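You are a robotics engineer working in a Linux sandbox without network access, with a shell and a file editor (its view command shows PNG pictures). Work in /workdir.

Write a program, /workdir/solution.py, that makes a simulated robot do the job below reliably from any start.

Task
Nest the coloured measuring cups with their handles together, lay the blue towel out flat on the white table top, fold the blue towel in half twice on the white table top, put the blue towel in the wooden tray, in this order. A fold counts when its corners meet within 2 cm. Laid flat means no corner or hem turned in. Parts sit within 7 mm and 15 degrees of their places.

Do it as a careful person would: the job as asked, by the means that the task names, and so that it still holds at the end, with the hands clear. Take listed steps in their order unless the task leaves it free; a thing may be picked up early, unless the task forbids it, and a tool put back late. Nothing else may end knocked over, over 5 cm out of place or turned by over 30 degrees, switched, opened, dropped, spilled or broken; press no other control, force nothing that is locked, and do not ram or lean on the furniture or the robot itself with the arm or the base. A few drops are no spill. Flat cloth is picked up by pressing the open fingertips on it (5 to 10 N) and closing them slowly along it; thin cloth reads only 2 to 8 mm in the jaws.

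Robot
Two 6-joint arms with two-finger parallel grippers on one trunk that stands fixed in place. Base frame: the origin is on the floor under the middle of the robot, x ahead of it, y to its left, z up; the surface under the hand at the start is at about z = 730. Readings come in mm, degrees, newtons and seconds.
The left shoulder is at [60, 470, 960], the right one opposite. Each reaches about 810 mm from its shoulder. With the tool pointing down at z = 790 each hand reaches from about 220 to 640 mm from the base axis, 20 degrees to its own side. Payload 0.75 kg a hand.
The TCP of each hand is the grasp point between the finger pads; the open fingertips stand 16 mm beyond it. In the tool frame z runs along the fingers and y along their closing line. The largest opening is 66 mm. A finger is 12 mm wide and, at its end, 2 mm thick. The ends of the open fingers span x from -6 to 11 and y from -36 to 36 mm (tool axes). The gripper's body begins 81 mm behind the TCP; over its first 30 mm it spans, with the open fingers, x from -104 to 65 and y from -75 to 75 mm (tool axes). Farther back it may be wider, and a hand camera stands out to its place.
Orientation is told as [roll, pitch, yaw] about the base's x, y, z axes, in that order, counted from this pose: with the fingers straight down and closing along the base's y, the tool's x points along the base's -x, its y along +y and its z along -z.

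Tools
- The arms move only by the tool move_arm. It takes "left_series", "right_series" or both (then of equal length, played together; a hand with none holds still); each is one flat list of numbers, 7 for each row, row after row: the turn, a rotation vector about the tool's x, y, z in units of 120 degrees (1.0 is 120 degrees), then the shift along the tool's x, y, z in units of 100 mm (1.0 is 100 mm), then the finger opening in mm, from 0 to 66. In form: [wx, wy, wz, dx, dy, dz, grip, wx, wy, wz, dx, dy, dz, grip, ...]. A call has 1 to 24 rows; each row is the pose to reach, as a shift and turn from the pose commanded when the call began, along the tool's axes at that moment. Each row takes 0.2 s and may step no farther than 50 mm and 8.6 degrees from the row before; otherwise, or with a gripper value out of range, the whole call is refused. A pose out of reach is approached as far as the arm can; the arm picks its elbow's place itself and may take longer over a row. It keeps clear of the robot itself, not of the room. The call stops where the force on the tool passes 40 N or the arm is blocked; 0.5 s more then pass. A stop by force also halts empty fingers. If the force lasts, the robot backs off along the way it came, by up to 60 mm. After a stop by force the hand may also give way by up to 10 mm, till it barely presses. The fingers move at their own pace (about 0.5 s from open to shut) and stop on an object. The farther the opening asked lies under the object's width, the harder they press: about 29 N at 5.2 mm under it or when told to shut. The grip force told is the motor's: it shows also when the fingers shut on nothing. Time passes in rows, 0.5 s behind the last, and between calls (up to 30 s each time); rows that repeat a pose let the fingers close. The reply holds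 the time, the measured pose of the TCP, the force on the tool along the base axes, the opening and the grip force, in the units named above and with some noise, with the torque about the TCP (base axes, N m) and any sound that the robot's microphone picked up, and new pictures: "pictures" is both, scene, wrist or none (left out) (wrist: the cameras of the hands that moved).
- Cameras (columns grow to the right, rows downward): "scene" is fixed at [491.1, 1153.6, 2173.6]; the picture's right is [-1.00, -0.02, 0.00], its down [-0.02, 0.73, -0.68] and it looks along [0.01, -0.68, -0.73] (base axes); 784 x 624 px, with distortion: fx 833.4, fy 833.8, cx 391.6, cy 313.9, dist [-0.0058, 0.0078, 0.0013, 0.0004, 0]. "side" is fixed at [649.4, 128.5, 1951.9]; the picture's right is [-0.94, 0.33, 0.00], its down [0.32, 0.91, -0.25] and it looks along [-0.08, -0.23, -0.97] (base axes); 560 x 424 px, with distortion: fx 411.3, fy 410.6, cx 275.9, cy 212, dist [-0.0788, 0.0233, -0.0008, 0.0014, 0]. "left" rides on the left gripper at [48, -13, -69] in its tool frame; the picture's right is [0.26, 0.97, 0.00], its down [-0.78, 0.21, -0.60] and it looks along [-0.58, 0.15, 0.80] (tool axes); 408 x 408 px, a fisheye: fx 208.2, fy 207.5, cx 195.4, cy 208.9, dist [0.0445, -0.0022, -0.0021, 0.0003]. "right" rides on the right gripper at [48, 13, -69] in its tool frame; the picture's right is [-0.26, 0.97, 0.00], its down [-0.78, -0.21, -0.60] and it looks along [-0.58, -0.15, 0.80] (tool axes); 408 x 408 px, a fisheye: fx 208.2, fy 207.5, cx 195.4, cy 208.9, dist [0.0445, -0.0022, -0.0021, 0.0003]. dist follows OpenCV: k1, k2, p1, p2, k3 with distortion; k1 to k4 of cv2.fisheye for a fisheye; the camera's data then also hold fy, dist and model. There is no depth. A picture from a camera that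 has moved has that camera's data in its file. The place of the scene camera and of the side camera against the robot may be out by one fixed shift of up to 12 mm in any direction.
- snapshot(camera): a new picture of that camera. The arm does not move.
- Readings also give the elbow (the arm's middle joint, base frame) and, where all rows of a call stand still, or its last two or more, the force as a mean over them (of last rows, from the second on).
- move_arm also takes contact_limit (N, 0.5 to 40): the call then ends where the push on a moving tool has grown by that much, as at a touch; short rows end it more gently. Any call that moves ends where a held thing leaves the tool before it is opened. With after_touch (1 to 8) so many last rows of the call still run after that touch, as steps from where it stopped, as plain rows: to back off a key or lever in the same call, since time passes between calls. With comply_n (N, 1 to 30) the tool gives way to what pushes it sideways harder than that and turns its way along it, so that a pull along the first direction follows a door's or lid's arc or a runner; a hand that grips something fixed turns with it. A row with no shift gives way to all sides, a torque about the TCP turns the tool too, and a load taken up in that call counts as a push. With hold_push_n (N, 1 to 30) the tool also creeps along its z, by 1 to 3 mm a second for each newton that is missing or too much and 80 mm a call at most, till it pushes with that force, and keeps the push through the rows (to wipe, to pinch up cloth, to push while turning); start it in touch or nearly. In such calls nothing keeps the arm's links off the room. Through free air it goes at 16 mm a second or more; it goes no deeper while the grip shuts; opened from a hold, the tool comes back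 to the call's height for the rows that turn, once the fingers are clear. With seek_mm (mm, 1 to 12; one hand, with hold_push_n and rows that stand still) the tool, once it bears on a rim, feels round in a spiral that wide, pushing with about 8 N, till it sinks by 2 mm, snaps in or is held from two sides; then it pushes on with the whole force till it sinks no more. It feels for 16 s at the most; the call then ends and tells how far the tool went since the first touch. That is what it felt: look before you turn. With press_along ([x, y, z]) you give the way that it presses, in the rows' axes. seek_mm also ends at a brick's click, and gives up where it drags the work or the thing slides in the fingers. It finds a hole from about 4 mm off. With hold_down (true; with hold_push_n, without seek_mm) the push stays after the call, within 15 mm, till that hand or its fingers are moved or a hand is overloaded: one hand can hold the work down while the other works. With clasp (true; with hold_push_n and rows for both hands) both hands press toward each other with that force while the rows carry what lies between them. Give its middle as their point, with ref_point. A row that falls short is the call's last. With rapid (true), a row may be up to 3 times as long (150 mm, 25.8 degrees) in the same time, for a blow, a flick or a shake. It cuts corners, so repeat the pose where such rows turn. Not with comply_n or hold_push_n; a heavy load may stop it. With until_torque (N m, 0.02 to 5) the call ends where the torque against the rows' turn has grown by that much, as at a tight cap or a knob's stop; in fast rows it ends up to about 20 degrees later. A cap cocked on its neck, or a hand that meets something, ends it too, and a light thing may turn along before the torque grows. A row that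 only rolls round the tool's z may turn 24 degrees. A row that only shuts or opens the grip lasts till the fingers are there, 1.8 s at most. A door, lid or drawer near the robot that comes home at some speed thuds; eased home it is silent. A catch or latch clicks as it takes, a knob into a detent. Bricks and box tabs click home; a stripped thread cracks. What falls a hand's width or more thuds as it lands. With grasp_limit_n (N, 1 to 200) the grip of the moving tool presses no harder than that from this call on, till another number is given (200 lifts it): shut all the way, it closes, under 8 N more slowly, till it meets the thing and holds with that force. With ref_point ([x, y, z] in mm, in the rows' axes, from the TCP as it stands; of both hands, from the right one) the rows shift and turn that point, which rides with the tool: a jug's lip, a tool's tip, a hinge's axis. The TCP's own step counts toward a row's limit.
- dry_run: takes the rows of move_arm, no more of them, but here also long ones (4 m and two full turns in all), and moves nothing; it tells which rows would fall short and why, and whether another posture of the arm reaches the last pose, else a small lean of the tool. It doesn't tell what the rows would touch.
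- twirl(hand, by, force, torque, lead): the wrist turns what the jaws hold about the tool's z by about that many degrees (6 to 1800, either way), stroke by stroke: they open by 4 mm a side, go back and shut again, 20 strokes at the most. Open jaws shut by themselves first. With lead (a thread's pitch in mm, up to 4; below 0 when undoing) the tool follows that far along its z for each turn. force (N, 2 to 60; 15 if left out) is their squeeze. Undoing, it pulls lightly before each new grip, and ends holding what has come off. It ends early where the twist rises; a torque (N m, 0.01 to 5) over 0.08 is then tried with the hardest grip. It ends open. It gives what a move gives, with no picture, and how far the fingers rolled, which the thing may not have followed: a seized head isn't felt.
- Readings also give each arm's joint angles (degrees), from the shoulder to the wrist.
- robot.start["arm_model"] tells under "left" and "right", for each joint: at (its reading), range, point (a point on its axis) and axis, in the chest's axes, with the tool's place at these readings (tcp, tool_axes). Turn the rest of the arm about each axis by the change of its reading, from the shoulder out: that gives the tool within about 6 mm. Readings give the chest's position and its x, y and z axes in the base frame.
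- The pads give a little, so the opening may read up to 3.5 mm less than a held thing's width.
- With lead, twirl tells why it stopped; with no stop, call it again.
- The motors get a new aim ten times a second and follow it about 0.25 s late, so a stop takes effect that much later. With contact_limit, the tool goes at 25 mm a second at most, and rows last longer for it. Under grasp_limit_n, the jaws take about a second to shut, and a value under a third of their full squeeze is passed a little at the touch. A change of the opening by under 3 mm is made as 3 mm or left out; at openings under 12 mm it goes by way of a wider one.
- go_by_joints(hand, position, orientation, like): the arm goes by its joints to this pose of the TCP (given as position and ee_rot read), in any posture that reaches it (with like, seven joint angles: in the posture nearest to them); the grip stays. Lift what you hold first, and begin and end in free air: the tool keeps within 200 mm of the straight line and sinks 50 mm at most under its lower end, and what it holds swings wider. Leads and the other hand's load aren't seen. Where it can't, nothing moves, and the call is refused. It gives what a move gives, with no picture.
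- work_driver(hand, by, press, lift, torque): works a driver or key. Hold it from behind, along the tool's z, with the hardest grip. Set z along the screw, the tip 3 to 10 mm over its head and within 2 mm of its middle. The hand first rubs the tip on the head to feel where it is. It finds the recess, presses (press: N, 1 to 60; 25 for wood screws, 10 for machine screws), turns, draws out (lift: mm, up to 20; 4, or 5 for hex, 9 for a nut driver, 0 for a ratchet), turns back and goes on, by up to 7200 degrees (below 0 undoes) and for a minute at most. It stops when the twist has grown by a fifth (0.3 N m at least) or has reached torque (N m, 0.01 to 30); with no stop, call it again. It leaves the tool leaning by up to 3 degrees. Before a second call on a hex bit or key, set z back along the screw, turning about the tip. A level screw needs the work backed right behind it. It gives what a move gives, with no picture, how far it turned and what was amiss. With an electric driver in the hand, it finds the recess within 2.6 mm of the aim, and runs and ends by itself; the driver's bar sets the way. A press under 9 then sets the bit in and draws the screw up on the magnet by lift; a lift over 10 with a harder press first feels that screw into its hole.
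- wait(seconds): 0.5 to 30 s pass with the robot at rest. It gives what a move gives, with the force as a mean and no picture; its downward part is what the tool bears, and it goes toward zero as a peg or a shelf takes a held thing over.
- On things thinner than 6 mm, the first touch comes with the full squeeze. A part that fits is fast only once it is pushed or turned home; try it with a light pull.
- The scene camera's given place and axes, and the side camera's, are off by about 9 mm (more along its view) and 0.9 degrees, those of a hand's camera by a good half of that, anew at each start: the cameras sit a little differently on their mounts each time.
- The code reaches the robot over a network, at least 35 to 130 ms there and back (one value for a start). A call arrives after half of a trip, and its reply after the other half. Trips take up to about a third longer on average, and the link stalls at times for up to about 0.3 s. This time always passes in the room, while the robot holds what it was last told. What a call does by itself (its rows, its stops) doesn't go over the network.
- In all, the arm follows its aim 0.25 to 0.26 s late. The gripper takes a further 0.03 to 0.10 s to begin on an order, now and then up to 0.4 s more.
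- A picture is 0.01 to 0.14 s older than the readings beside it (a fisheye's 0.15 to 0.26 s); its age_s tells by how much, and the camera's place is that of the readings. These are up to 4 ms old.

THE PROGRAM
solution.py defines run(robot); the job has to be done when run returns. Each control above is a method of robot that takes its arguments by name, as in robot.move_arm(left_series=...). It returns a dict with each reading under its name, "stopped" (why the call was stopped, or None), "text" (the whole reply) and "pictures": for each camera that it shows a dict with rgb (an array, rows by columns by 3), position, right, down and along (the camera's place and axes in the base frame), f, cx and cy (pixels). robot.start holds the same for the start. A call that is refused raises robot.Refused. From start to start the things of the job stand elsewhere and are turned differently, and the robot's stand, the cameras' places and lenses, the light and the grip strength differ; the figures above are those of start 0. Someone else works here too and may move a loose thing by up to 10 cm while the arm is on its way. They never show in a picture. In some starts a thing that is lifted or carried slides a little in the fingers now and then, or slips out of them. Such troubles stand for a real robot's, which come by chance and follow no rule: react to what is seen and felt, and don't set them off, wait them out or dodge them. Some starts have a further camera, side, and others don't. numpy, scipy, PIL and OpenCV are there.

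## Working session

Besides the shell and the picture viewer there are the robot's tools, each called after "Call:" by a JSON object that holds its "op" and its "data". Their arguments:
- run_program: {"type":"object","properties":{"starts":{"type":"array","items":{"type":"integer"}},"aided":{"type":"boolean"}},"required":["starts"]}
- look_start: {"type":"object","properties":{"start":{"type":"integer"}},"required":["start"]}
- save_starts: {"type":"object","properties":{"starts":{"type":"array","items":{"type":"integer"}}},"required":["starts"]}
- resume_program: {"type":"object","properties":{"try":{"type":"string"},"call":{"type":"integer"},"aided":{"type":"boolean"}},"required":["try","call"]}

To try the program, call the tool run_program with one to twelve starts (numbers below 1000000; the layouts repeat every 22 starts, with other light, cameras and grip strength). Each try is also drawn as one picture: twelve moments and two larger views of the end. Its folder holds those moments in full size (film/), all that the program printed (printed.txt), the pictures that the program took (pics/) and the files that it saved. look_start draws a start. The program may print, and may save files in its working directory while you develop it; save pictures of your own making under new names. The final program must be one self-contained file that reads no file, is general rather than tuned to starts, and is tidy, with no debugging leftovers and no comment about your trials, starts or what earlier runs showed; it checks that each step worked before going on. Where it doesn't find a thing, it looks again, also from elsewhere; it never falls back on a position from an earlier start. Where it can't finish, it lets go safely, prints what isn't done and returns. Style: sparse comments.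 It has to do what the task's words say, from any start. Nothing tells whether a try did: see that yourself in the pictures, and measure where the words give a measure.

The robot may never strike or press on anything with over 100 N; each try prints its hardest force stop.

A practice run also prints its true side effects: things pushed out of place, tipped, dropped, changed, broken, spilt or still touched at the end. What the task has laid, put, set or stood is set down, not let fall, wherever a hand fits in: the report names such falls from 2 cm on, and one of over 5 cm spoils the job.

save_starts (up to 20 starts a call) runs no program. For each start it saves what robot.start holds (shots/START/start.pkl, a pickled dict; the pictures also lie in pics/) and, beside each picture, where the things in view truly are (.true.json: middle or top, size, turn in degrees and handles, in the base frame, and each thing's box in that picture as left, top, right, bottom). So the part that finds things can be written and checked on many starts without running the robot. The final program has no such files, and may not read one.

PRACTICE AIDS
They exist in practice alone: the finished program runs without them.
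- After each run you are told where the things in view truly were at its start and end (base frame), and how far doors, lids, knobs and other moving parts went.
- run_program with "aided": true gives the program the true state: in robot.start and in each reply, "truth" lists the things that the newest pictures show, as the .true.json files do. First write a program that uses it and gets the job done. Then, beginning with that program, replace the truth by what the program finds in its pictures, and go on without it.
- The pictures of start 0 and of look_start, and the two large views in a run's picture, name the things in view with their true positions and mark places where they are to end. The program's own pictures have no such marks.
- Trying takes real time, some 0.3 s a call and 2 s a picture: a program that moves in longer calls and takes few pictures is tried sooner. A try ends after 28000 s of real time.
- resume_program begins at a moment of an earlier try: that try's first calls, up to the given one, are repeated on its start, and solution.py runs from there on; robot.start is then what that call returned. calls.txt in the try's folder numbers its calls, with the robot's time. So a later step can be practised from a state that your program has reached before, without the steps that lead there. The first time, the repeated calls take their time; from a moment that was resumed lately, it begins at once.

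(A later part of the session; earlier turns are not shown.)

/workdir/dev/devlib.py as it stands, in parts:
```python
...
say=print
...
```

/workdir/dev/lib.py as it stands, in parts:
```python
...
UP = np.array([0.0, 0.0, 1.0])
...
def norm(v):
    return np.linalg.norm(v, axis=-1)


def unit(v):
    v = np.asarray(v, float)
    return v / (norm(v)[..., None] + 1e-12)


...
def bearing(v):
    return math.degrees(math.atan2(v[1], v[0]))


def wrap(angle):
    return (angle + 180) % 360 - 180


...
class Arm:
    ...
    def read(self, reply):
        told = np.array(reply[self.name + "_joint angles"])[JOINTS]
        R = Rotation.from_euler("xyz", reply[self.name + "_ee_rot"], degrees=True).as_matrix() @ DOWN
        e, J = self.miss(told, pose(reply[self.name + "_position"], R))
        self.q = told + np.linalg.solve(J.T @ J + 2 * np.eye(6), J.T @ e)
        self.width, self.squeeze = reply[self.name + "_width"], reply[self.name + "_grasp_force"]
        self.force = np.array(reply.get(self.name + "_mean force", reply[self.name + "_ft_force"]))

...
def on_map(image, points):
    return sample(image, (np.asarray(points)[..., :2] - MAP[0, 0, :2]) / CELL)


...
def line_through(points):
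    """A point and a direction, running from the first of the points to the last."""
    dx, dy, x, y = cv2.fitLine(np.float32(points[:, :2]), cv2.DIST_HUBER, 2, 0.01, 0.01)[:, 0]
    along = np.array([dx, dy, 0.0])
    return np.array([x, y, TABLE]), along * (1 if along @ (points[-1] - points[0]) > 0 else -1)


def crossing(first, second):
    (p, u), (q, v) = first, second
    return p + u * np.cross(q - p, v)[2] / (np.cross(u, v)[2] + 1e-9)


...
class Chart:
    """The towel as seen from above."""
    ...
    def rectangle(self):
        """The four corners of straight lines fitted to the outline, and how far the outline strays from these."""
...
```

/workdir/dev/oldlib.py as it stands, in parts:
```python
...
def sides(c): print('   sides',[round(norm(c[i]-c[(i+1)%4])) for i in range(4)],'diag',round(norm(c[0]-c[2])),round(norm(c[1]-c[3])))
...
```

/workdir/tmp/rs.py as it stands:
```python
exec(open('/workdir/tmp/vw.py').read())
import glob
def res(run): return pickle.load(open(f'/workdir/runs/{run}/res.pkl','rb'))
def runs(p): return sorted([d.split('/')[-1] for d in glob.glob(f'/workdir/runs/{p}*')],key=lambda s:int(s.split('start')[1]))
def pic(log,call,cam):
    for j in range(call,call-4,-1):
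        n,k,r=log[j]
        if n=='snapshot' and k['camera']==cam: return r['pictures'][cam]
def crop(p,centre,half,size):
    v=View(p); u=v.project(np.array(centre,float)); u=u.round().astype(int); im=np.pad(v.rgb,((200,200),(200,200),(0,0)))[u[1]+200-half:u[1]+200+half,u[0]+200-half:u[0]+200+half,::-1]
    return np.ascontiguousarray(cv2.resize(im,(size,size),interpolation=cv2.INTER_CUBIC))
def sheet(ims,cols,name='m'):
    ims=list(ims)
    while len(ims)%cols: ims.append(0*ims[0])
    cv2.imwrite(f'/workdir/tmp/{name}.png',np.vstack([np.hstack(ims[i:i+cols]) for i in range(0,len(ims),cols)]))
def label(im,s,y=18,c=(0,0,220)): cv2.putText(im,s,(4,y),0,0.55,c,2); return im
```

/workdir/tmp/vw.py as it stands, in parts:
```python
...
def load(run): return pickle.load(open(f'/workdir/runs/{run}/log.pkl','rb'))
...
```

View /workdir/tmp/m.png

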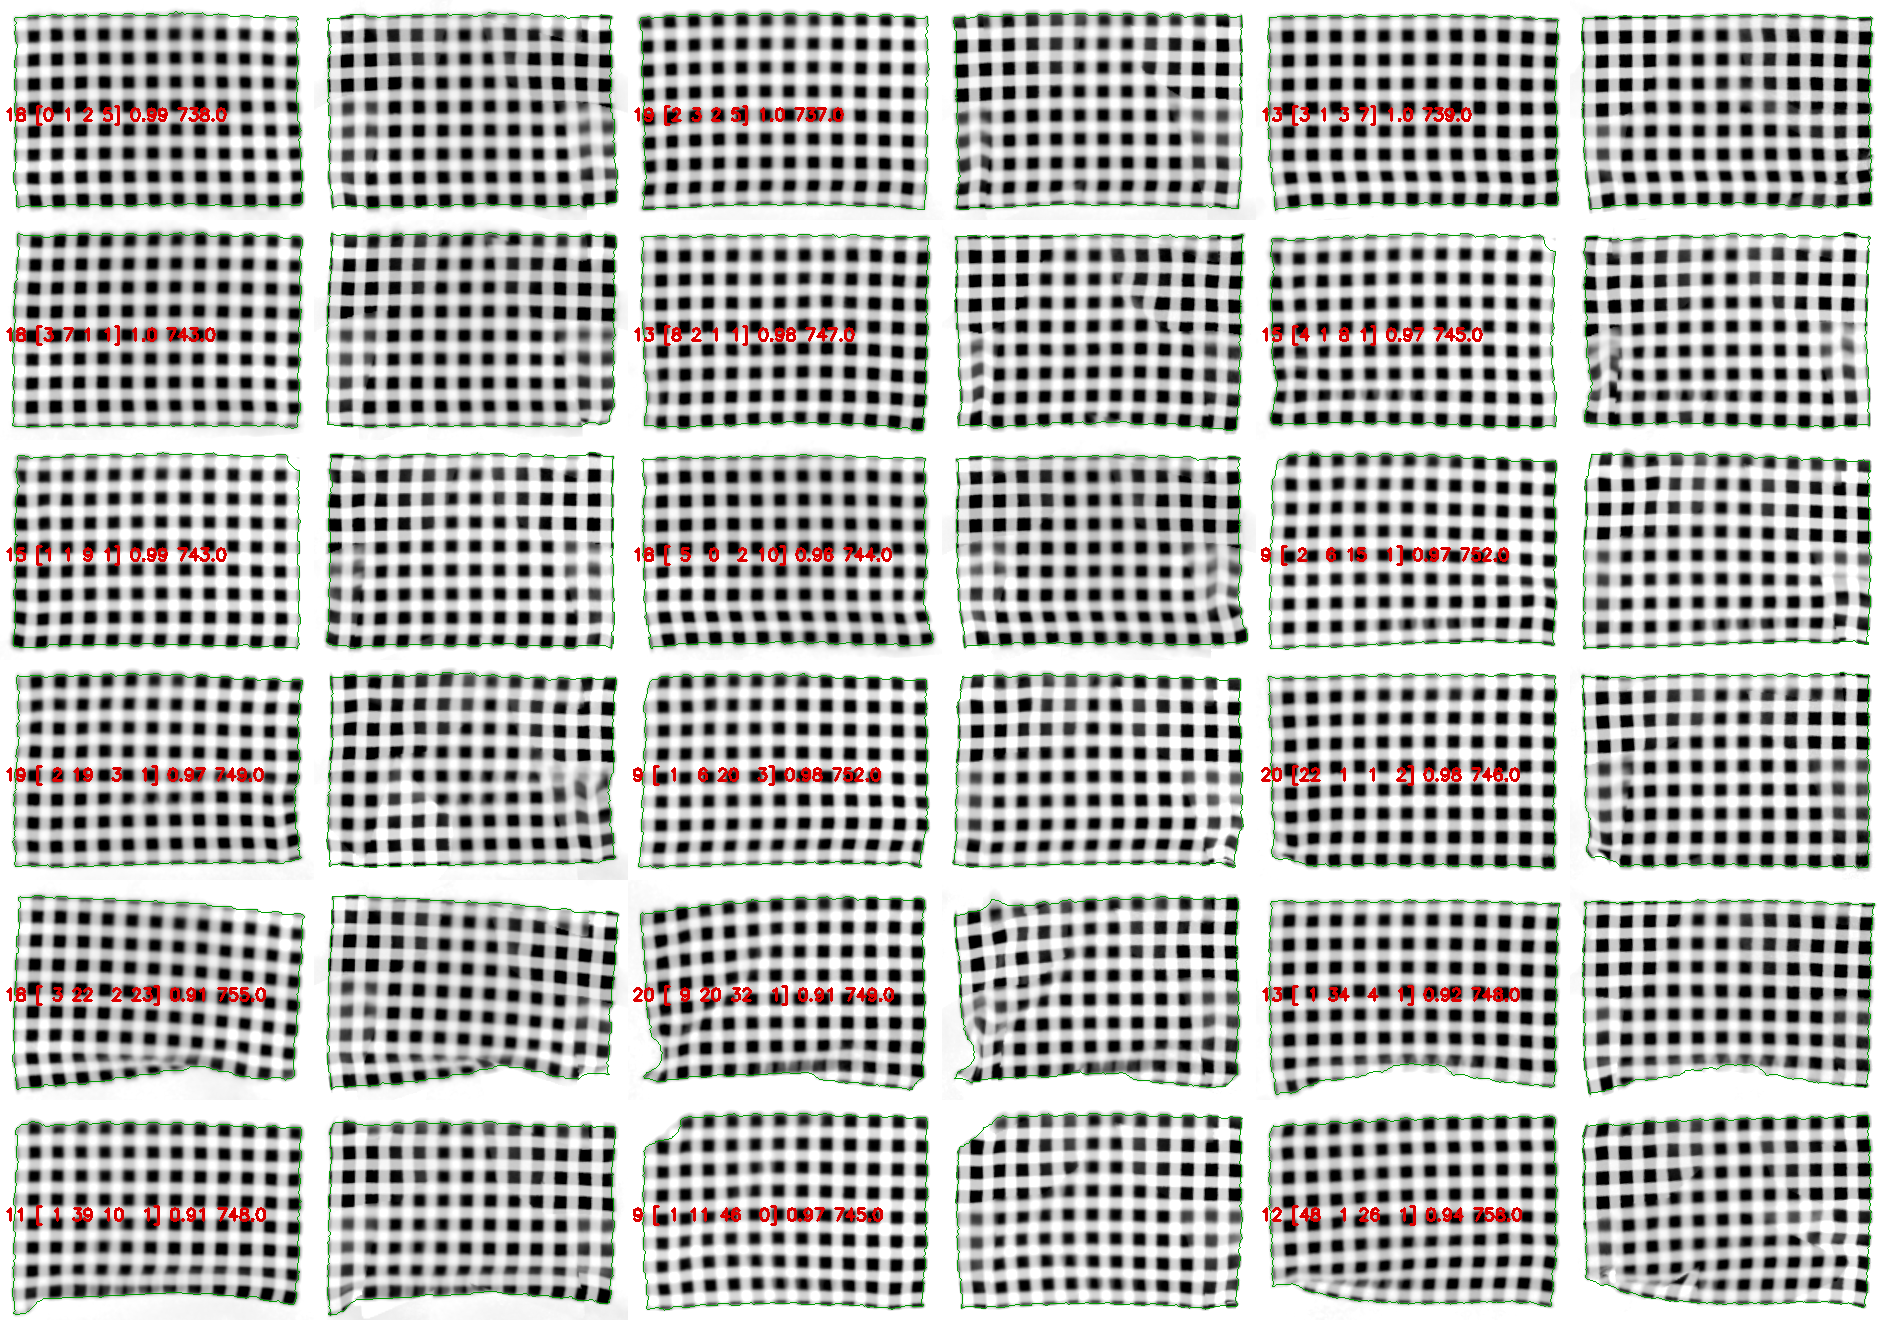

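```bash
cd /workdir && cat tmp/pa.py; python3 tmp/pa.py 049 | tail -20; cat tmp/pb.py
```

```text
exec(open('/workdir/tmp/rs.py').read())
from collections import defaultdict
rows=[]
for run in runs(sys.argv[1]):
    log=load(run); j0=int(re.search(r'## N\S+ (\d+)',open(f'runs/{run}/dbg.txt').read())[1])
    for j,(n,k,r) in enumerate(log):
        if j<j0 or n!='move_arm' or j>len(log)-8: continue
        for i,h in enumerate(('left','right')):
            s=k.get(h+'_series')
            if not(s and len(s)>50 and s[6]>20 and s[13]==s[6] and s[-1]==0): continue
            e=j
            while 'left the tool' in (log[e][2].get('stopped') or '') or log[e][0]=='go_by_joints': e+=1
            w=log[e][2][h+'_width']; nxt=log[e+1]
            w2=nxt[2][h+'_width'] if nxt[0]=='move_arm' and nxt[1].get(h+'_series',[1]*7)[-1]==0 else None
            b=next(x for x in range(j-1,0,-1) if log[x][0]!='snapshot'); A=mkarm(log[b][2]['arms'][i]); A.read(log[b][2]); T=A.tool(); p=tip_of(T)
            lean=math.degrees(math.acos(-T[2,2]))
            rows.append(dict(run=run,j=j,h=h,op=s[6],w=w,w2=w2,p=p,lean=lean,yaw=bearing(T[:3,1])-90,two=('left_series' in k and 'right_series' in k),stops=e-j,T=T))
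pickle.dump(rows,open('tmp/pa.pkl','wb'))
g=defaultdict(list)
for r in rows: g[(r['op'],r['two'],r['h'])].append(r)
for k in sorted(g):
    v=g[k]; print(k,len(v),'miss',sum(r['w']<=0.8 for r in v),'lost',sum(r['w']>0.8 and r['w2'] is not None and r['w2']<=0.8 for r in v),'jam',sum(r['w']>8 for r in v))
(32.0, True, 'left') 40 miss 16 lost 7 jam 6
(32.0, True, 'right') 40 miss 7 lost 5 jam 8
(40.0, True, 'left') 35 miss 3 lost 1 jam 2
(40.0, True, 'right') 35 miss 9 lost 2 jam 3
(44.0, True, 'left') 6 miss 0 lost 0 jam 0
(44.0, True, 'right') 6 miss 0 lost 0 jam 0
(50.0, False, 'left') 57 miss 4 lost 0 jam 1
(50.0, False, 'right') 91 miss 4 lost 2 jam 9
(50.0, True, 'left') 101 miss 9 lost 2 jam 3
(50.0, True, 'right') 101 miss 5 lost 5 jam 4
(66.0, False, 'right') 1 miss 0 lost 0 jam 0
(66.0, True, 'left') 4 miss 0 lost 0 jam 0
(66.0, True, 'right') 4 miss 1 lost 0 jam 0
exec(open('/workdir/tmp/rs.py').read())
rows=pickle.load(open('tmp/pa.pkl','rb')); op=float(sys.argv[1]); cache={}
for r in rows:
    if r['op']!=op or not r['two']: continue
    if r['run'] not in cache: cache[r['run']]=res(r['run']),gauge(r['run'])
    R,G=cache[r['run']]
    sc=[x for x in R if x['label']=='scan' and x['call']<r['j']][-1]; c=carry(G,sc['o']['own_corners'])
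    k=norm(c-r['p']).argmin(); o=k^1
    u=unit((c[o]-c[k])*[1,1,0]); n=np.cross(UP,u); n*=np.sign(n@(r['p']-c[k]))
    f=sorted([carry(r['T'],(PAD,y,TIP)) for y in(-op/2,op/2)],key=lambda p:p@n)
    print(r['run'][9:].ljust(2),r['j'],r['h'][0],'w',r['w'],r['w2'],'st',r['stops'],'hem',round(norm(c[o]-c[k])),'cz',round(c[k][2]-730),'along',round((r['p']-c[k])@u),'out/in',[round((p-c[k])@n) for p in f],'z',[round(p[2]-730,1) for p in f],'lean',round(r['lean']),r['p'][:2].round())
```

```bash
cd /workdir && python3 tmp/pb.py 32 | awk '{$2="";print}' | cut -c1-110
```

```text
8  l w 0.0 None st 6 hem 411 cz 1 along -3 out/in [-7, 25] z [np.float64(3.4), np.float64(3.5)] lean 0 [390. 1
8  r w 9.1 None st 6 hem 411 cz 1 along 23 out/in [8, 40] z [np.float64(3.2), np.float64(3.4)] lean 0 [ 369. -
8  l w 0.0 None st 0 hem 415 cz 1 along -7 out/in [-9, 23] z [np.float64(3.0), np.float64(3.2)] lean 0 [372. 1
8  r w 1.5 None st 0 hem 415 cz 1 along 20 out/in [4, 36] z [np.float64(3.5), np.float64(3.7)] lean 0 [ 356. -
8  l w 0.0 None st 3 hem 411 cz 1 along -4 out/in [-7, 25] z [np.float64(3.3), np.float64(3.4)] lean 0 [378. 1
8  r w 1.5 None st 3 hem 411 cz 6 along 18 out/in [3, 35] z [np.float64(3.3), np.float64(3.5)] lean 0 [ 339. -
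8  l w 0.0 None st 0 hem 414 cz 1 along -6 out/in [-12, 20] z [np.float64(3.6), np.float64(3.8)] lean 0 [356. 
8  r w 1.4 None st 0 hem 414 cz 1 along 19 out/in [6, 38] z [np.float64(3.5), np.float64(3.8)] lean 1 [ 329. -
8  l w 0.0 None st 3 hem 417 cz 1 along -8 out/in [-11, 21] z [np.float64(3.0), np.float64(3.2)] lean 0 [335. 
8  r w 2.4 None st 3 hem 417 cz 1 along 18 out/in [6, 38] z [np.float64(3.0), np.float64(3.2)] lean 0 [ 318. -
8  l w 2.7 1.7 st 3 hem 418 cz 1 along -7 out/in [-9, 23] z [np.float64(3.4), np.float64(3.5)] lean 0 [314. 15
8  r w 8.8 8.4 st 3 hem 418 cz 4 along 21 out/in [4, 36] z [np.float64(3.3), np.float64(3.4)] lean 0 [ 303. -2
9  l w 1.9 1.9 st 0 hem 423 cz 21 along 5 out/in [-2, 30] z [np.float64(6.0), np.float64(5.9)] lean 28 [545. 9
9  r w 9.0 8.6 st 0 hem 423 cz 1 along 21 out/in [12, 44] z [np.float64(2.8), np.float64(2.7)] lean 0 [ 477. -
9  l w 0.0 None st 0 hem 435 cz 1 along 16 out/in [1, 33] z [np.float64(3.6), np.float64(3.8)] lean 0 [302. 13
9  r w 0.0 None st 0 hem 435 cz 1 along 21 out/in [4, 36] z [np.float64(2.9), np.float64(3.0)] lean 0 [ 287. -
9  l w 0.0 None st 3 hem 431 cz 1 along 15 out/in [-1, 31] z [np.float64(3.5), np.float64(3.7)] lean 1 [284. 1
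9  r w 2.1 None st 3 hem 431 cz 1 along 16 out/in [9, 41] z [np.float64(2.6), np.float64(2.8)] lean 0 [ 267. -
9  l w 0.0 None st 3 hem 434 cz 1 along 13 out/in [2, 34] z [np.float64(3.1), np.float64(3.2)] lean 0 [270. 14
9  r w 10.7 None st 3 hem 434 cz 1 along 20 out/in [12, 44] z [np.float64(3.9), np.float64(4.1)] lean 10 [ 263
9  l w 5.2 0.0 st 0 hem 430 cz 2 along 16 out/in [0, 32] z [np.float64(3.1), np.float64(3.1)] lean 0 [294. 138
9  r w 2.1 2.1 st 0 hem 430 cz 1 along 15 out/in [-3, 29] z [np.float64(2.8), np.float64(2.8)] lean 0 [ 277. -
9  l w 6.1 1.7 st 0 hem 294 cz 1 along -36 out/in [13, 45] z [np.float64(4.4), np.float64(4.5)] lean 0 [404. 7
9  r w 5.0 1.7 st 0 hem 294 cz 1 along 19 out/in [5, 37] z [np.float64(2.7), np.float64(2.8)] lean 0 [ 367. -2
12  l w 0.0 None st 3 hem 430 cz 1 along 8 out/in [5, 37] z [np.float64(3.4), np.float64(3.0)] lean 1 [308. 14
12  r w 1.8 None st 3 hem 430 cz 2 along 17 out/in [4, 36] z [np.float64(3.7), np.float64(3.9)] lean 0 [ 282. 
12  l w 11.2 2.4 st 0 hem 431 cz 1 along 13 out/in [15, 47] z [np.float64(2.8), np.float64(2.9)] lean 0 [317. 
12  r w 1.8 1.8 st 0 hem 431 cz 1 along 22 out/in [4, 36] z [np.float64(4.4), np.float64(4.6)] lean 0 [ 274. -
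12  l w 0.0 None st 0 hem 433 cz 5 along 17 out/in [3, 35] z [np.float64(5.4), np.float64(5.4)] lean 20 [536. 
12  r w 1.8 None st 0 hem 433 cz 1 along 21 out/in [4, 36] z [np.float64(4.0), np.float64(3.9)] lean 0 [ 527. 
12  l w 0.0 None st 0 hem 432 cz 1 along 15 out/in [1, 33] z [np.float64(4.4), np.float64(4.3)] lean 10 [526. 
12  r w 0.0 None st 0 hem 432 cz 1 along 16 out/in [3, 35] z [np.float64(4.0), np.float64(3.9)] lean 0 [ 527. 
13  l w 12.1 1.8 st 3 hem 283 cz 2 along 19 out/in [3, 35] z [np.float64(3.3), np.float64(3.2)] lean 0 [355. 5
13  r w 2.3 2.2 st 3 hem 283 cz 9 along -53 out/in [-13, 18] z [np.float64(3.9), np.float64(3.7)] lean 0 [ 359
13  l w 11.8 1.8 st 3 hem 426 cz 1 along 18 out/in [7, 38] z [np.float64(2.9), np.float64(3.0)] lean 0 [336. 6
13  r w 6.6 0.0 st 3 hem 426 cz 1 along 18 out/in [-8, 24] z [np.float64(3.2), np.float64(3.2)] lean 0 [ 331. 
13  l w 0.0 None st 3 hem 414 cz 3 along 10 out/in [9, 41] z [np.float64(2.9), np.float64(3.0)] lean 0 [316. 6
13  r w 0.0 None st 3 hem 414 cz 1 along 13 out/in [-16, 16] z [np.float64(3.2), np.float64(3.1)] lean 0 [ 316
13  l w 11.6 2.3 st 0 hem 422 cz 1 along 19 out/in [5, 37] z [np.float64(2.8), np.float64(2.8)] lean 0 [340. 6
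13  r w 2.0 2.0 st 0 hem 422 cz 4 along 18 out/in [5, 37] z [np.float64(3.0), np.float64(3.2)] lean 0 [ 410. -
15  l w 2.0 None st 0 hem 429 cz 4 along 16 out/in [5, 37] z [np.float64(3.7), np.float64(3.0)] lean 1 [311. 1
15  r w 0.0 None st 0 hem 429 cz 1 along 14 out/in [12, 44] z [np.float64(2.9), np.float64(3.2)] lean 1 [ 291.
15  l w 5.9 0.0 st 3 hem 432 cz 1 along 24 out/in [5, 37] z [np.float64(3.5), np.float64(2.9)] lean 1 [315. 11
15  r w 5.9 0.0 st 3 hem 432 cz 1 along 13 out/in [10, 42] z [np.float64(2.0), np.float64(2.3)] lean 1 [ 270. 
15  l w 2.0 2.0 st 3 hem 428 cz 4 along 18 out/in [11, 43] z [np.float64(3.2), np.float64(3.2)] lean 0 [307. 1
15  r w 1.3 1.0 st 3 hem 428 cz 1 along 7 out/in [5, 37] z [np.float64(2.6), np.float64(2.9)] lean 1 [ 269. -2
18  l w 0.0 None st 0 hem 435 cz 1 along 19 out/in [-1, 31] z [np.float64(6.5), np.float64(6.3)] lean 35 [575.
18  r w 5.1 None st 0 hem 435 cz 1 along 19 out/in [4, 36] z [np.float64(4.3), np.float64(4.1)] lean 0 [ 549. 
18  l w 0.0 None st 0 hem 425 cz 1 along 14 out/in [2, 34] z [np.float64(6.6), np.float64(6.5)] lean 35 [573. 
18  r w 0.0 None st 0 hem 425 cz 1 along 17 out/in [8, 40] z [np.float64(4.2), np.float64(4.0)] lean 0 [ 549. 
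18  l w 0.0 None st 0 hem 427 cz 1 along 14 out/in [10, 42] z [np.float64(2.5), np.float64(2.6)] lean 0 [326. 
18  r w 10.5 None st 0 hem 427 cz 1 along 20 out/in [-10, 22] z [np.float64(5.3), np.float64(4.9)] lean 1 [ 34
18  l w 0.0 None st 0 hem 425 cz 1 along 18 out/in [8, 39] z [np.float64(2.7), np.float64(2.8)] lean 0 [313. 1
18  r w 4.1 None st 0 hem 425 cz 1 along 21 out/in [3, 34] z [np.float64(5.0), np.float64(4.8)] lean 0 [ 326. 
18  l w 5.9 1.9 st 0 hem 429 cz 1 along 14 out/in [5, 37] z [np.float64(5.6), np.float64(5.5)] lean 28 [547. 1
18  r w 2.7 2.7 st 0 hem 429 cz 1 along 18 out/in [10, 42] z [np.float64(4.4), np.float64(4.3)] lean 0 [ 537. 
18  l w 4.3 0.0 st 0 hem 434 cz 1 along 14 out/in [8, 40] z [np.float64(2.1), np.float64(2.3)] lean 0 [307. 10
18  r w 9.7 2.4 st 0 hem 434 cz 7 along 20 out/in [10, 42] z [np.float64(4.3), np.float64(4.7)] lean 1 [ 320. 
18  l w 3.8 0.0 st 0 hem 418 cz 1 along 15 out/in [10, 42] z [np.float64(2.0), np.float64(2.1)] lean 0 [305. 9
18  r w 9.5 2.2 st 0 hem 418 cz 12 along 14 out/in [10, 42] z [np.float64(4.3), np.float64(4.6)] lean 1 [ 306.
18  l w 1.6 1.6 st 6 hem 416 cz 1 along 13 out/in [5, 37] z [np.float64(2.4), np.float64(2.4)] lean 0 [292. 90
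18  r w 5.7 0.0 st 6 hem 416 cz 13 along 15 out/in [18, 49] z [np.float64(4.2), np.float64(4.5)] lean 0 [ 310.
18  l w 1.6 None st 0 hem 406 cz 13 along 18 out/in [-5, 27] z [np.float64(2.4), np.float64(2.5)] lean 0 [334.
18  r w 0.0 None st 0 hem 406 cz 2 along 21 out/in [-4, 25] z [np.float64(4.3), np.float64(4.5)] lean 0 [ 404.
18  l w 5.1 1.6 st 0 hem 414 cz 12 along 15 out/in [4, 35] z [np.float64(2.6), np.float64(2.6)] lean 0 [348. 9
18  r w 1.6 1.6 st 0 hem 414 cz 1 along 26 out/in [-5, 25] z [np.float64(4.2), np.float64(4.4)] lean 0 [ 392. 
19  l w 10.3 2.8 st 0 hem 434 cz 1 along 19 out/in [7, 39] z [np.float64(6.7), np.float64(6.6)] lean 28 [559. 
19  r w 10.2 1.8 st 0 hem 434 cz 1 along 18 out/in [7, 39] z [np.float64(3.5), np.float64(3.4)] lean 0 [ 532. 
19  l w 5.7 0.0 st 0 hem 437 cz 3 along 20 out/in [3, 35] z [np.float64(3.3), np.float64(3.5)] lean 0 [285. 10
19  r w 4.1 0.0 st 0 hem 437 cz 1 along 15 out/in [3, 35] z [np.float64(3.1), np.float64(3.3)] lean 1 [ 292. -
19  l w 1.7 None st 0 hem 429 cz 3 along 16 out/in [-2, 30] z [np.float64(3.0), np.float64(3.1)] lean 0 [287. 
19  r w 0.0 None st 0 hem 429 cz 1 along 14 out/in [9, 41] z [np.float64(3.6), np.float64(3.8)] lean 1 [ 292. 
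19  l w 12.3 2.0 st 0 hem 426 cz 4 along 20 out/in [14, 46] z [np.float64(3.3), np.float64(3.5)] lean 1 [300. 
19  r w 4.9 2.1 st 0 hem 426 cz 1 along 12 out/in [1, 33] z [np.float64(3.0), np.float64(3.3)] lean 1 [ 263. -
20  l w 4.5 0.0 st 0 hem 423 cz 1 along 10 out/in [1, 33] z [np.float64(3.9), np.float64(3.7)] lean 0 [368. 98
20  r w 5.1 0.0 st 0 hem 423 cz 1 along 15 out/in [1, 33] z [np.float64(3.2), np.float64(3.5)] lean 1 [ 326. -
20  l w 2.0 0.6 st 3 hem 421 cz 1 along 9 out/in [-5, 27] z [np.float64(3.8), np.float64(3.9)] lean 0 [374. 94
20  r w 2.0 2.0 st 3 hem 421 cz 1 along 14 out/in [2, 34] z [np.float64(3.0), np.float64(3.2)] lean 1 [ 320. -
20  l w 2.1 2.1 st 3 hem 428 cz 1 along 22 out/in [3, 34] z [np.float64(3.2), np.float64(3.5)] lean 0 [426. 95
20  r w 1.7 1.8 st 3 hem 428 cz 1 along 21 out/in [8, 40] z [np.float64(3.1), np.float64(3.3)] lean 0 [ 383. -
```

```bash
cd /workdir && cat > tmp/fl2.py <<'E'
exec(open('/workdir/tmp/rs.py').read())
D=pickle.load(open('/workdir/tmp/fl.pkl','rb'))
def mk(d):
    c=Chart.__new__(Chart); c.__dict__.update(d); return c
ims=[]
for o in sorted(D,key=lambda o:o['flaw'].max())[:48]:
    c=mk(o['ch']); box,_=c.rectangle(); box=np.roll(box,-(box[:,1]-box[:,0]).argmax(),0); m=box.mean(0); n=unit(box[0]+box[3]-box[1]-box[2]); d=np.cross(n,UP)
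    s,t=np.meshgrid(np.arange(165,-165,-1.55),np.arange(235,-235,-1.55),indexing='ij'); P=m+s[...,None]*d+t[...,None]*n
    im=cv2.cvtColor(np.uint8((255-on_map(np.float32(c.shade),P).clip(0)**0.6*350).clip(0,255)),cv2.COLOR_GRAY2BGR); mm=on_map(c.mask,P)
    cv2.drawContours(im,cv2.findContours(mm,cv2.RETR_EXTERNAL,cv2.CHAIN_APPROX_NONE)[0],-1,(0,160,0),1)
    for p in o['truth']: cv2.circle(im,(int((235-(p-m)@n)/1.55),int((165-(p-m)@d)/1.55)),3,(255,0,255),-1)
    label(im,f"{o['run'][9:]} {o['flaw']} {o['open']} {o['top']-730:.0f}",120); ims.append(im)
sheet(ims[6:48],6)
E
python3 tmp/fl2.py
```

```text
(no output)
```

View /workdir/tmp/m.png

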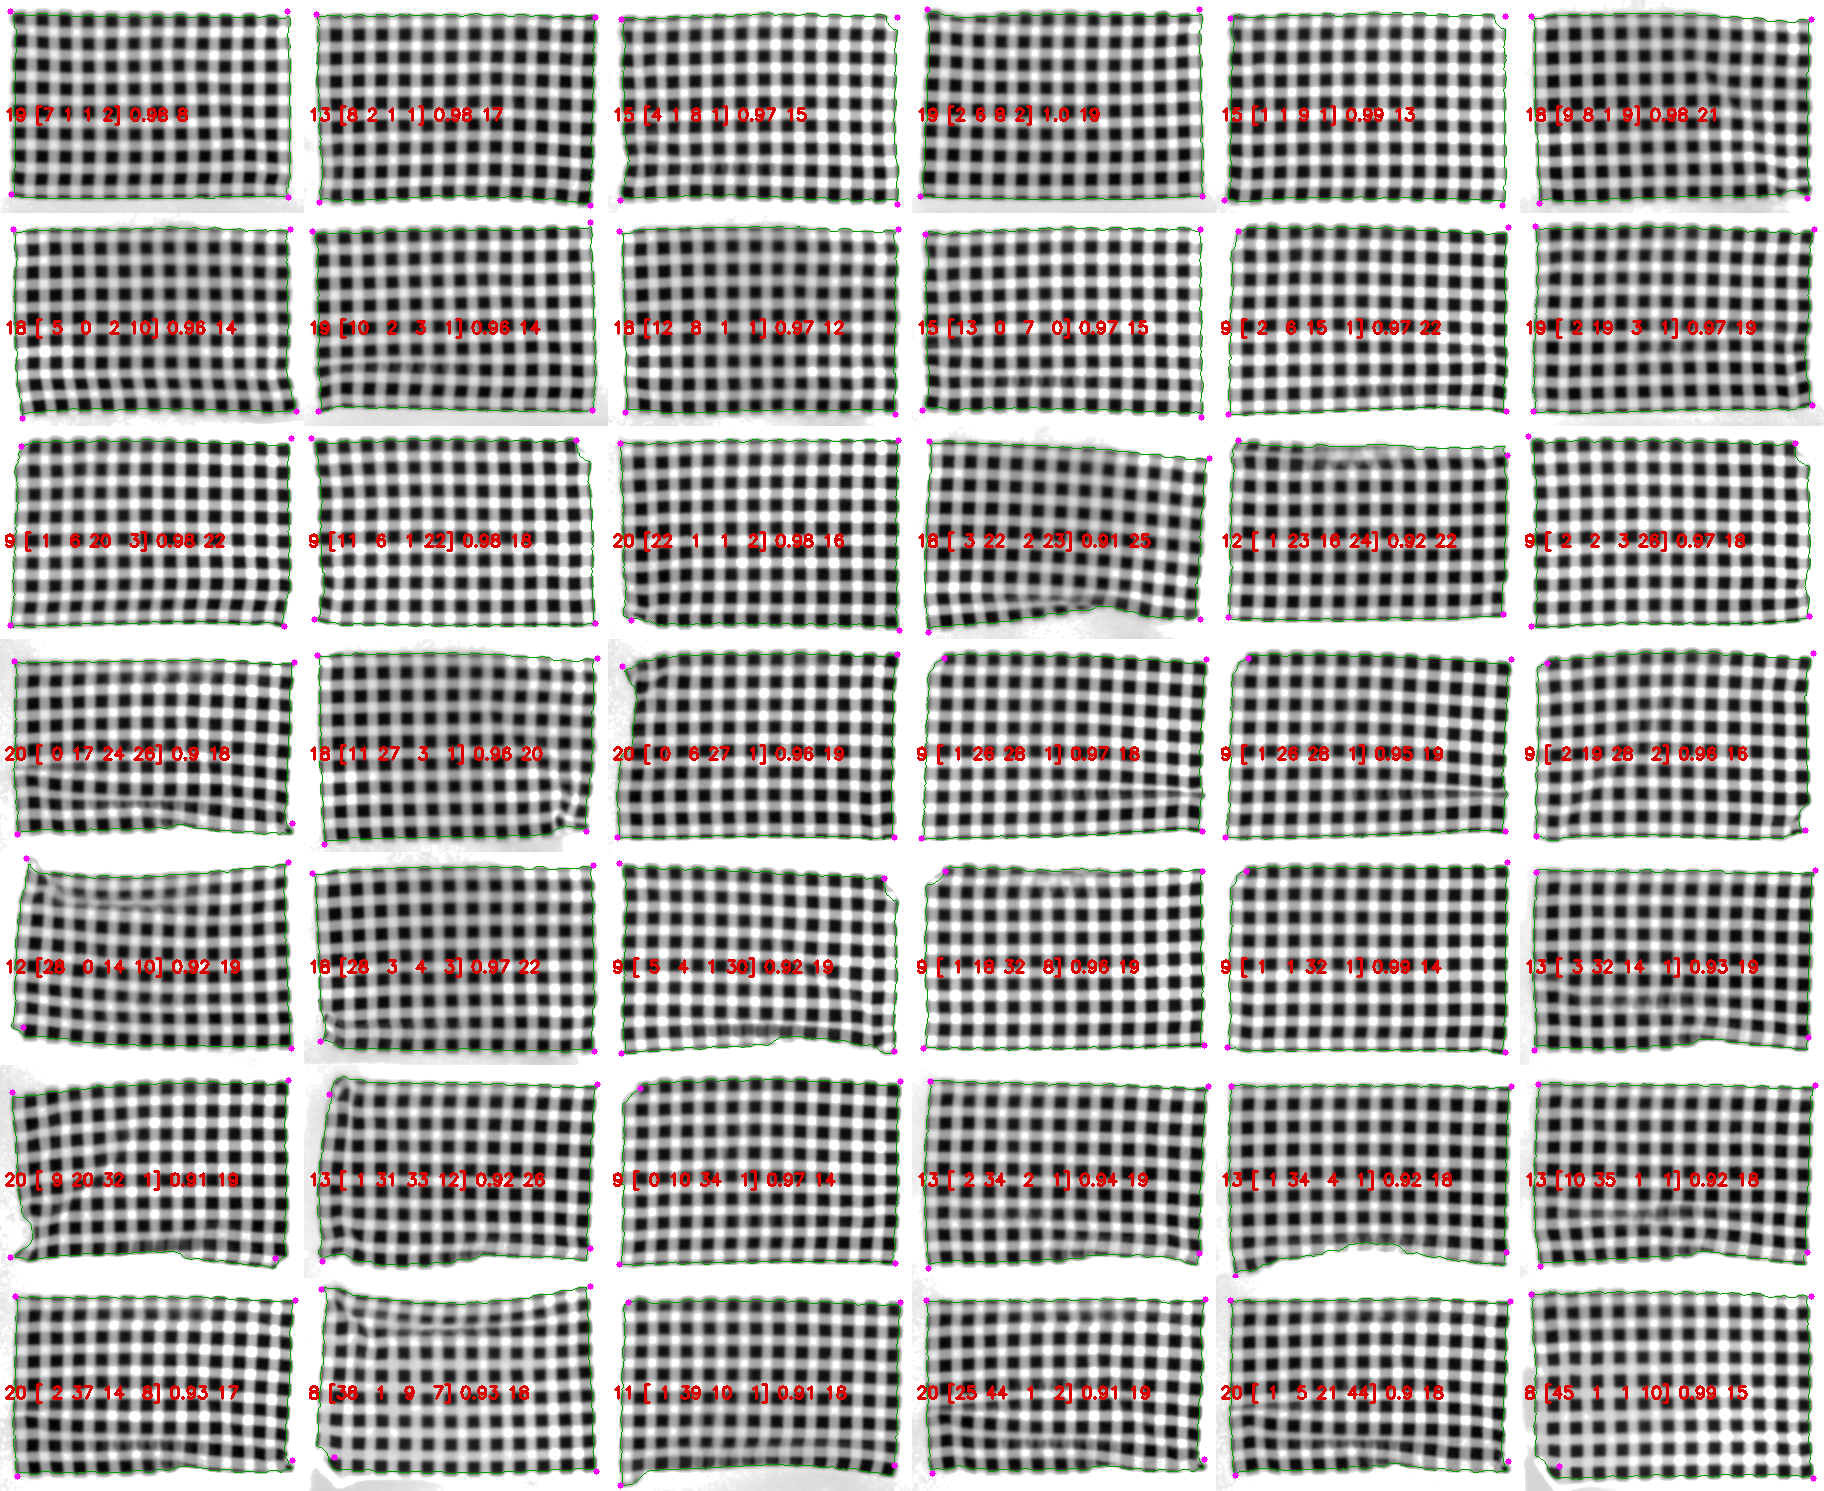

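```bash
cd /workdir && cat > tmp/fl3.py <<'E'
exec(open('/workdir/tmp/rs.py').read())
D=pickle.load(open('/workdir/tmp/fl.pkl','rb'))
def mk(d):
    c=Chart.__new__(Chart); c.__dict__.update(d); return c
def feats(c):
    box,stray=c.rectangle(); box=np.roll(box,-(box[:,1]-box[:,0]).argmax(),0)
    P=c.outline; ap=[]; bl=[]; an=[]; ks=[]
    for k in range(4):
        way=unit(unit(box[k]-box[k-1])+unit(box[k]-box[(k+1)%4])); i=(P@way).argmax(); ks.append(i)
        pts=P[np.arange(i-36,i+37)%len(P)]
        b,a=line_through(pts[:24]),line_through(pts[49:]); x=crossing(b,a); ap.append(x); bl.append(((x-pts)@way).min()); an.append(wrap(bearing(a[1])-bearing(b[1]))-90)
    ap=np.array(ap); sides=norm(np.roll(ap,-1,0)-ap)-[423,285]*2
    dep=np.cross(unit(np.roll(ap,-1,0)-ap),P[:,None]-ap)[...,2].min(1)
    return f"bl {np.round(bl).astype(int)} an {np.abs(an).max():.0f} sd {sides.round().astype(int)} in {dep.max():.0f} out {-dep.min():.0f} sh {c.area/430/292:.3f}"
for o in sorted(D,key=lambda o:o['flaw'].max())[:50]:
    say(o['run'][9:].ljust(2),str(o['flaw'][[0,1,3,2]]).ljust(13),o['open'],feats(mk(o['ch'])),'|| '+feats(mk(o['c2']))[:24] if o['c2'] else '')
E
python3 tmp/fl3.py
```

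```text
18 [0 4 3 0]     1.0 bl [0 1 0 4] an 3 sd [ 4 -7  0  4] in 4 out 6 sh 0.976 
18 [0 1 5 2]     0.99 bl [3 6 0 1] an 6 sd [11 -1 -4  1] in 5 out 6 sh 0.974 || bl [-1  7  2  2] an 6 sd
19 [2 3 5 2]     1.0 bl [-2  0 -1  0] an 5 sd [-4  1  4  2] in 7 out 7 sh 0.977 || bl [-1  1  0  1] an 2 sd
13 [3 1 7 3]     1.0 bl [-2  1  1  2] an 3 sd [-1 -9 11  1] in 6 out 8 sh 0.977 || bl [-2  1  0  4] an 3 sd
15 [1 7 0 5]     0.98 bl [-1  7  2 -5] an 8 sd [ 5 -1 -5 -3] in 9 out 8 sh 0.959 
18 [3 7 1 1]     1.0 bl [ 2  2  1 -3] an 5 sd [ 8 -3 -1  0] in 5 out 5 sh 0.983 || bl [ 3  3  1 -3] an 8 sd
19 [7 1 2 1]     0.98 bl [ 4  1 -2 -2] an 5 sd [ 4 -7 -5  0] in 4 out 5 sh 0.965 
13 [8 2 1 1]     0.98 bl [-1  1  3  1] an 5 sd [-10   6   8   0] in 10 out 5 sh 0.967 || bl [-5  4  2  2] an 9 sd
15 [4 1 1 8]     0.97 bl [ 4  3 14 -5] an 12 sd [ 7 -1 -2 -9] in 14 out 9 sh 0.953 || bl [ 5 -1  5 -1] an 11 s
19 [2 6 2 8]     1.0 bl [ 5  0 -3 -3] an 5 sd [12 -7 -5 -1] in 5 out 5 sh 0.974 
15 [1 1 1 9]     0.99 bl [ 4  1 14 -3] an 7 sd [ 4  1 -4  1] in 13 out 5 sh 0.972 || bl [ 6 -3  6  0] an 8 sd
18 [9 8 9 1]     0.98 bl [ 2 -6 -2  1] an 10 sd [ -7 -30   2   0] in 3 out 11 sh 0.952 
18 [ 5  0 10  2] 0.96 bl [ 0  6  1 -2] an 15 sd [ 1 -1 -7 -2] in 12 out 8 sh 0.950 || bl [-2  1  0  1] an 7 sd
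19 [10  2  1  3] 0.96 bl [-5  3 -2  0] an 5 sd [ -1  -1  -1 -15] in 2 out 7 sh 0.953 
18 [12  8  1  1] 0.97 bl [-1  2  0  5] an 7 sd [ -6 -11   2 -11] in 4 out 8 sh 0.951 
15 [13  0  0  7] 0.97 bl [ 1  1  5 -5] an 8 sd [ -1   2  -4 -13] in 7 out 8 sh 0.953 
9  [ 2  6  1 15] 0.97 bl [ 2 -2  1 13] an 3 sd [  3 -13   2   4] in 9 out 7 sh 0.958 || bl [ 1 -4  0  8] an 7 sd
19 [ 2 19  1  3] 0.97 bl [-1  7  0  0] an 8 sd [  6 -11   2  -4] in 11 out 8 sh 0.957 || bl [3 6 0 1] an 6 sd [11
9  [ 1  6  3 20] 0.98 bl [ 1 -5  0 13] an 13 sd [ -6 -11   1   2] in 10 out 11 sh 0.957 || bl [ 2 -6  0  7] an 16 s
9  [11  6 22  1] 0.98 bl [ 7  3  9 -1] an 10 sd [ 7  0 -7 -4] in 11 out 8 sh 0.960 
20 [22  1  2  1] 0.98 bl [-2  1  3 -2] an 18 sd [ -4   5   5 -17] in 3 out 12 sh 0.968 || bl [-2  2  5  0] an 21 s
18 [ 3 22 23  2] 0.91 bl [3 1 0 2] an 4 sd [ -7 -39   1   6] in 24 out 7 sh 0.891 || bl [ 3 -4  1  2] an 15 s
12 [ 1 23 24 16] 0.92 bl [ 2 -5  2  3] an 16 sd [ -4 -23  -6 -10] in 8 out 10 sh 0.915 
9  [ 2  2 26  3] 0.97 bl [ 4  3  5 -2] an 17 sd [  2 -13 -11   1] in 7 out 15 sh 0.955 
20 [ 0 17 26 24] 0.9 bl [-4 -6  0  0] an 7 sd [-13 -21   3 -26] in 12 out 11 sh 0.889 
18 [11 27  1  3] 0.96 bl [  0 -13  -3   1] an 33 sd [-18 -46   2   1] in 2 out 22 sh 0.943 
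20 [ 0  6  1 27] 0.96 bl [ 0  4  0 -1] an 13 sd [  1   1 -20 -13] in 8 out 14 sh 0.938 
9  [ 1 26  1 28] 0.97 bl [ 3 -5  3 17] an 10 sd [  5 -31   7   2] in 12 out 7 sh 0.945 
9  [ 1 26  1 28] 0.95 bl [ 1 -1  3 15] an 3 sd [  4 -26   7  -3] in 11 out 7 sh 0.942 
9  [ 2 19  2 28] 0.96 bl [ 6 -8 -2  9] an 28 sd [-34  -7  -3  -4] in 10 out 27 sh 0.941 
12 [28  0 10 14] 0.92 bl [ 6  4 -1 -7] an 9 sd [  5  -4 -27 -31] in 14 out 12 sh 0.888 
18 [28  3  3  4] 0.97 bl [2 2 1 1] an 18 sd [-20  -1   5 -16] in 5 out 11 sh 0.957 
9  [ 5  4 30  1] 0.92 bl [ 2 -4  8  0] an 13 sd [ -5 -22 -12   4] in 22 out 11 sh 0.903 
9  [ 1 18  8 32] 0.96 bl [ 1 -2 -2 11] an 15 sd [ -1 -11   1 -17] in 11 out 14 sh 0.944 
9  [ 1  1  1 32] 0.99 bl [ 4 -3  2 14] an 5 sd [ 3 -4  5 -4] in 10 out 8 sh 0.969 
13 [ 3 32  1 14] 0.93 bl [ 0 -2 -2  1] an 4 sd [ -7 -13   1 -11] in 13 out 7 sh 0.925 
20 [ 9 20  1 32] 0.91 bl [-12  13   1  -1] an 9 sd [-29   1   2 -35] in 21 out 23 sh 0.883 || bl [-13  13   1  -8] an 
13 [ 1 31 12 33] 0.92 bl [-14   0  -1   3] an 29 sd [-15 -17 -23 -23] in 7 out 26 sh 0.911 
9  [ 0 10  1 34] 0.97 bl [ 1 -1  3 18] an 4 sd [-4 -9  5 -9] in 13 out 12 sh 0.951 
13 [ 2 34  1  2] 0.94 bl [0 2 0 1] an 8 sd [ -2 -16   4  -6] in 12 out 8 sh 0.932 
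13 [ 1 34  1  4] 0.92 bl [11  3 -1  0] an 21 sd [ -1 -10   7  13] in 47 out 5 sh 0.910 || bl [ 8  4 -2 -2] an 17 s
13 [10 35  1  1] 0.92 bl [2 4 0 1] an 9 sd [-10  -9   1  -7] in 21 out 9 sh 0.910 
20 [ 2 37  8 14] 0.93 bl [ 1 -4  0  0] an 4 sd [ -7 -22   3 -14] in 8 out 10 sh 0.915 
8  [38  1  7  9] 0.93 bl [ 7  2  2 -4] an 18 sd [ -9  -3 -24  -2] in 26 out 18 sh 0.901 
11 [ 1 39  1 10] 0.91 bl [-1  4  3  6] an 19 sd [  1 -19   5  -3] in 23 out 6 sh 0.889 || bl [-4  2  4  5] an 16 s
20 [25 44  2  1] 0.91 bl [-1 -5  0 -1] an 4 sd [ -9 -21   2 -30] in 5 out 11 sh 0.889 
20 [ 1  5 44 21] 0.9 bl [-3 -6 -2 -1] an 4 sd [ -9 -25   1 -27] in 10 out 10 sh 0.891 
8  [45  1 10  1] 0.99 bl [13  4 -1  2] an 10 sd [-8 -6  2  6] in 10 out 10 sh 0.965 
13 [ 2 23  3 45] 0.9 bl [0 1 0 3] an 7 sd [ -8  -7 -28  -9] in 16 out 9 sh 0.896 
9  [ 1 11  0 46] 0.97 bl [  0   0   1 -19] an 48 sd [-16  -2   7 -70] in 10 out 63 sh 0.949 || bl [ 0  0  1 -3] an 43 s
```

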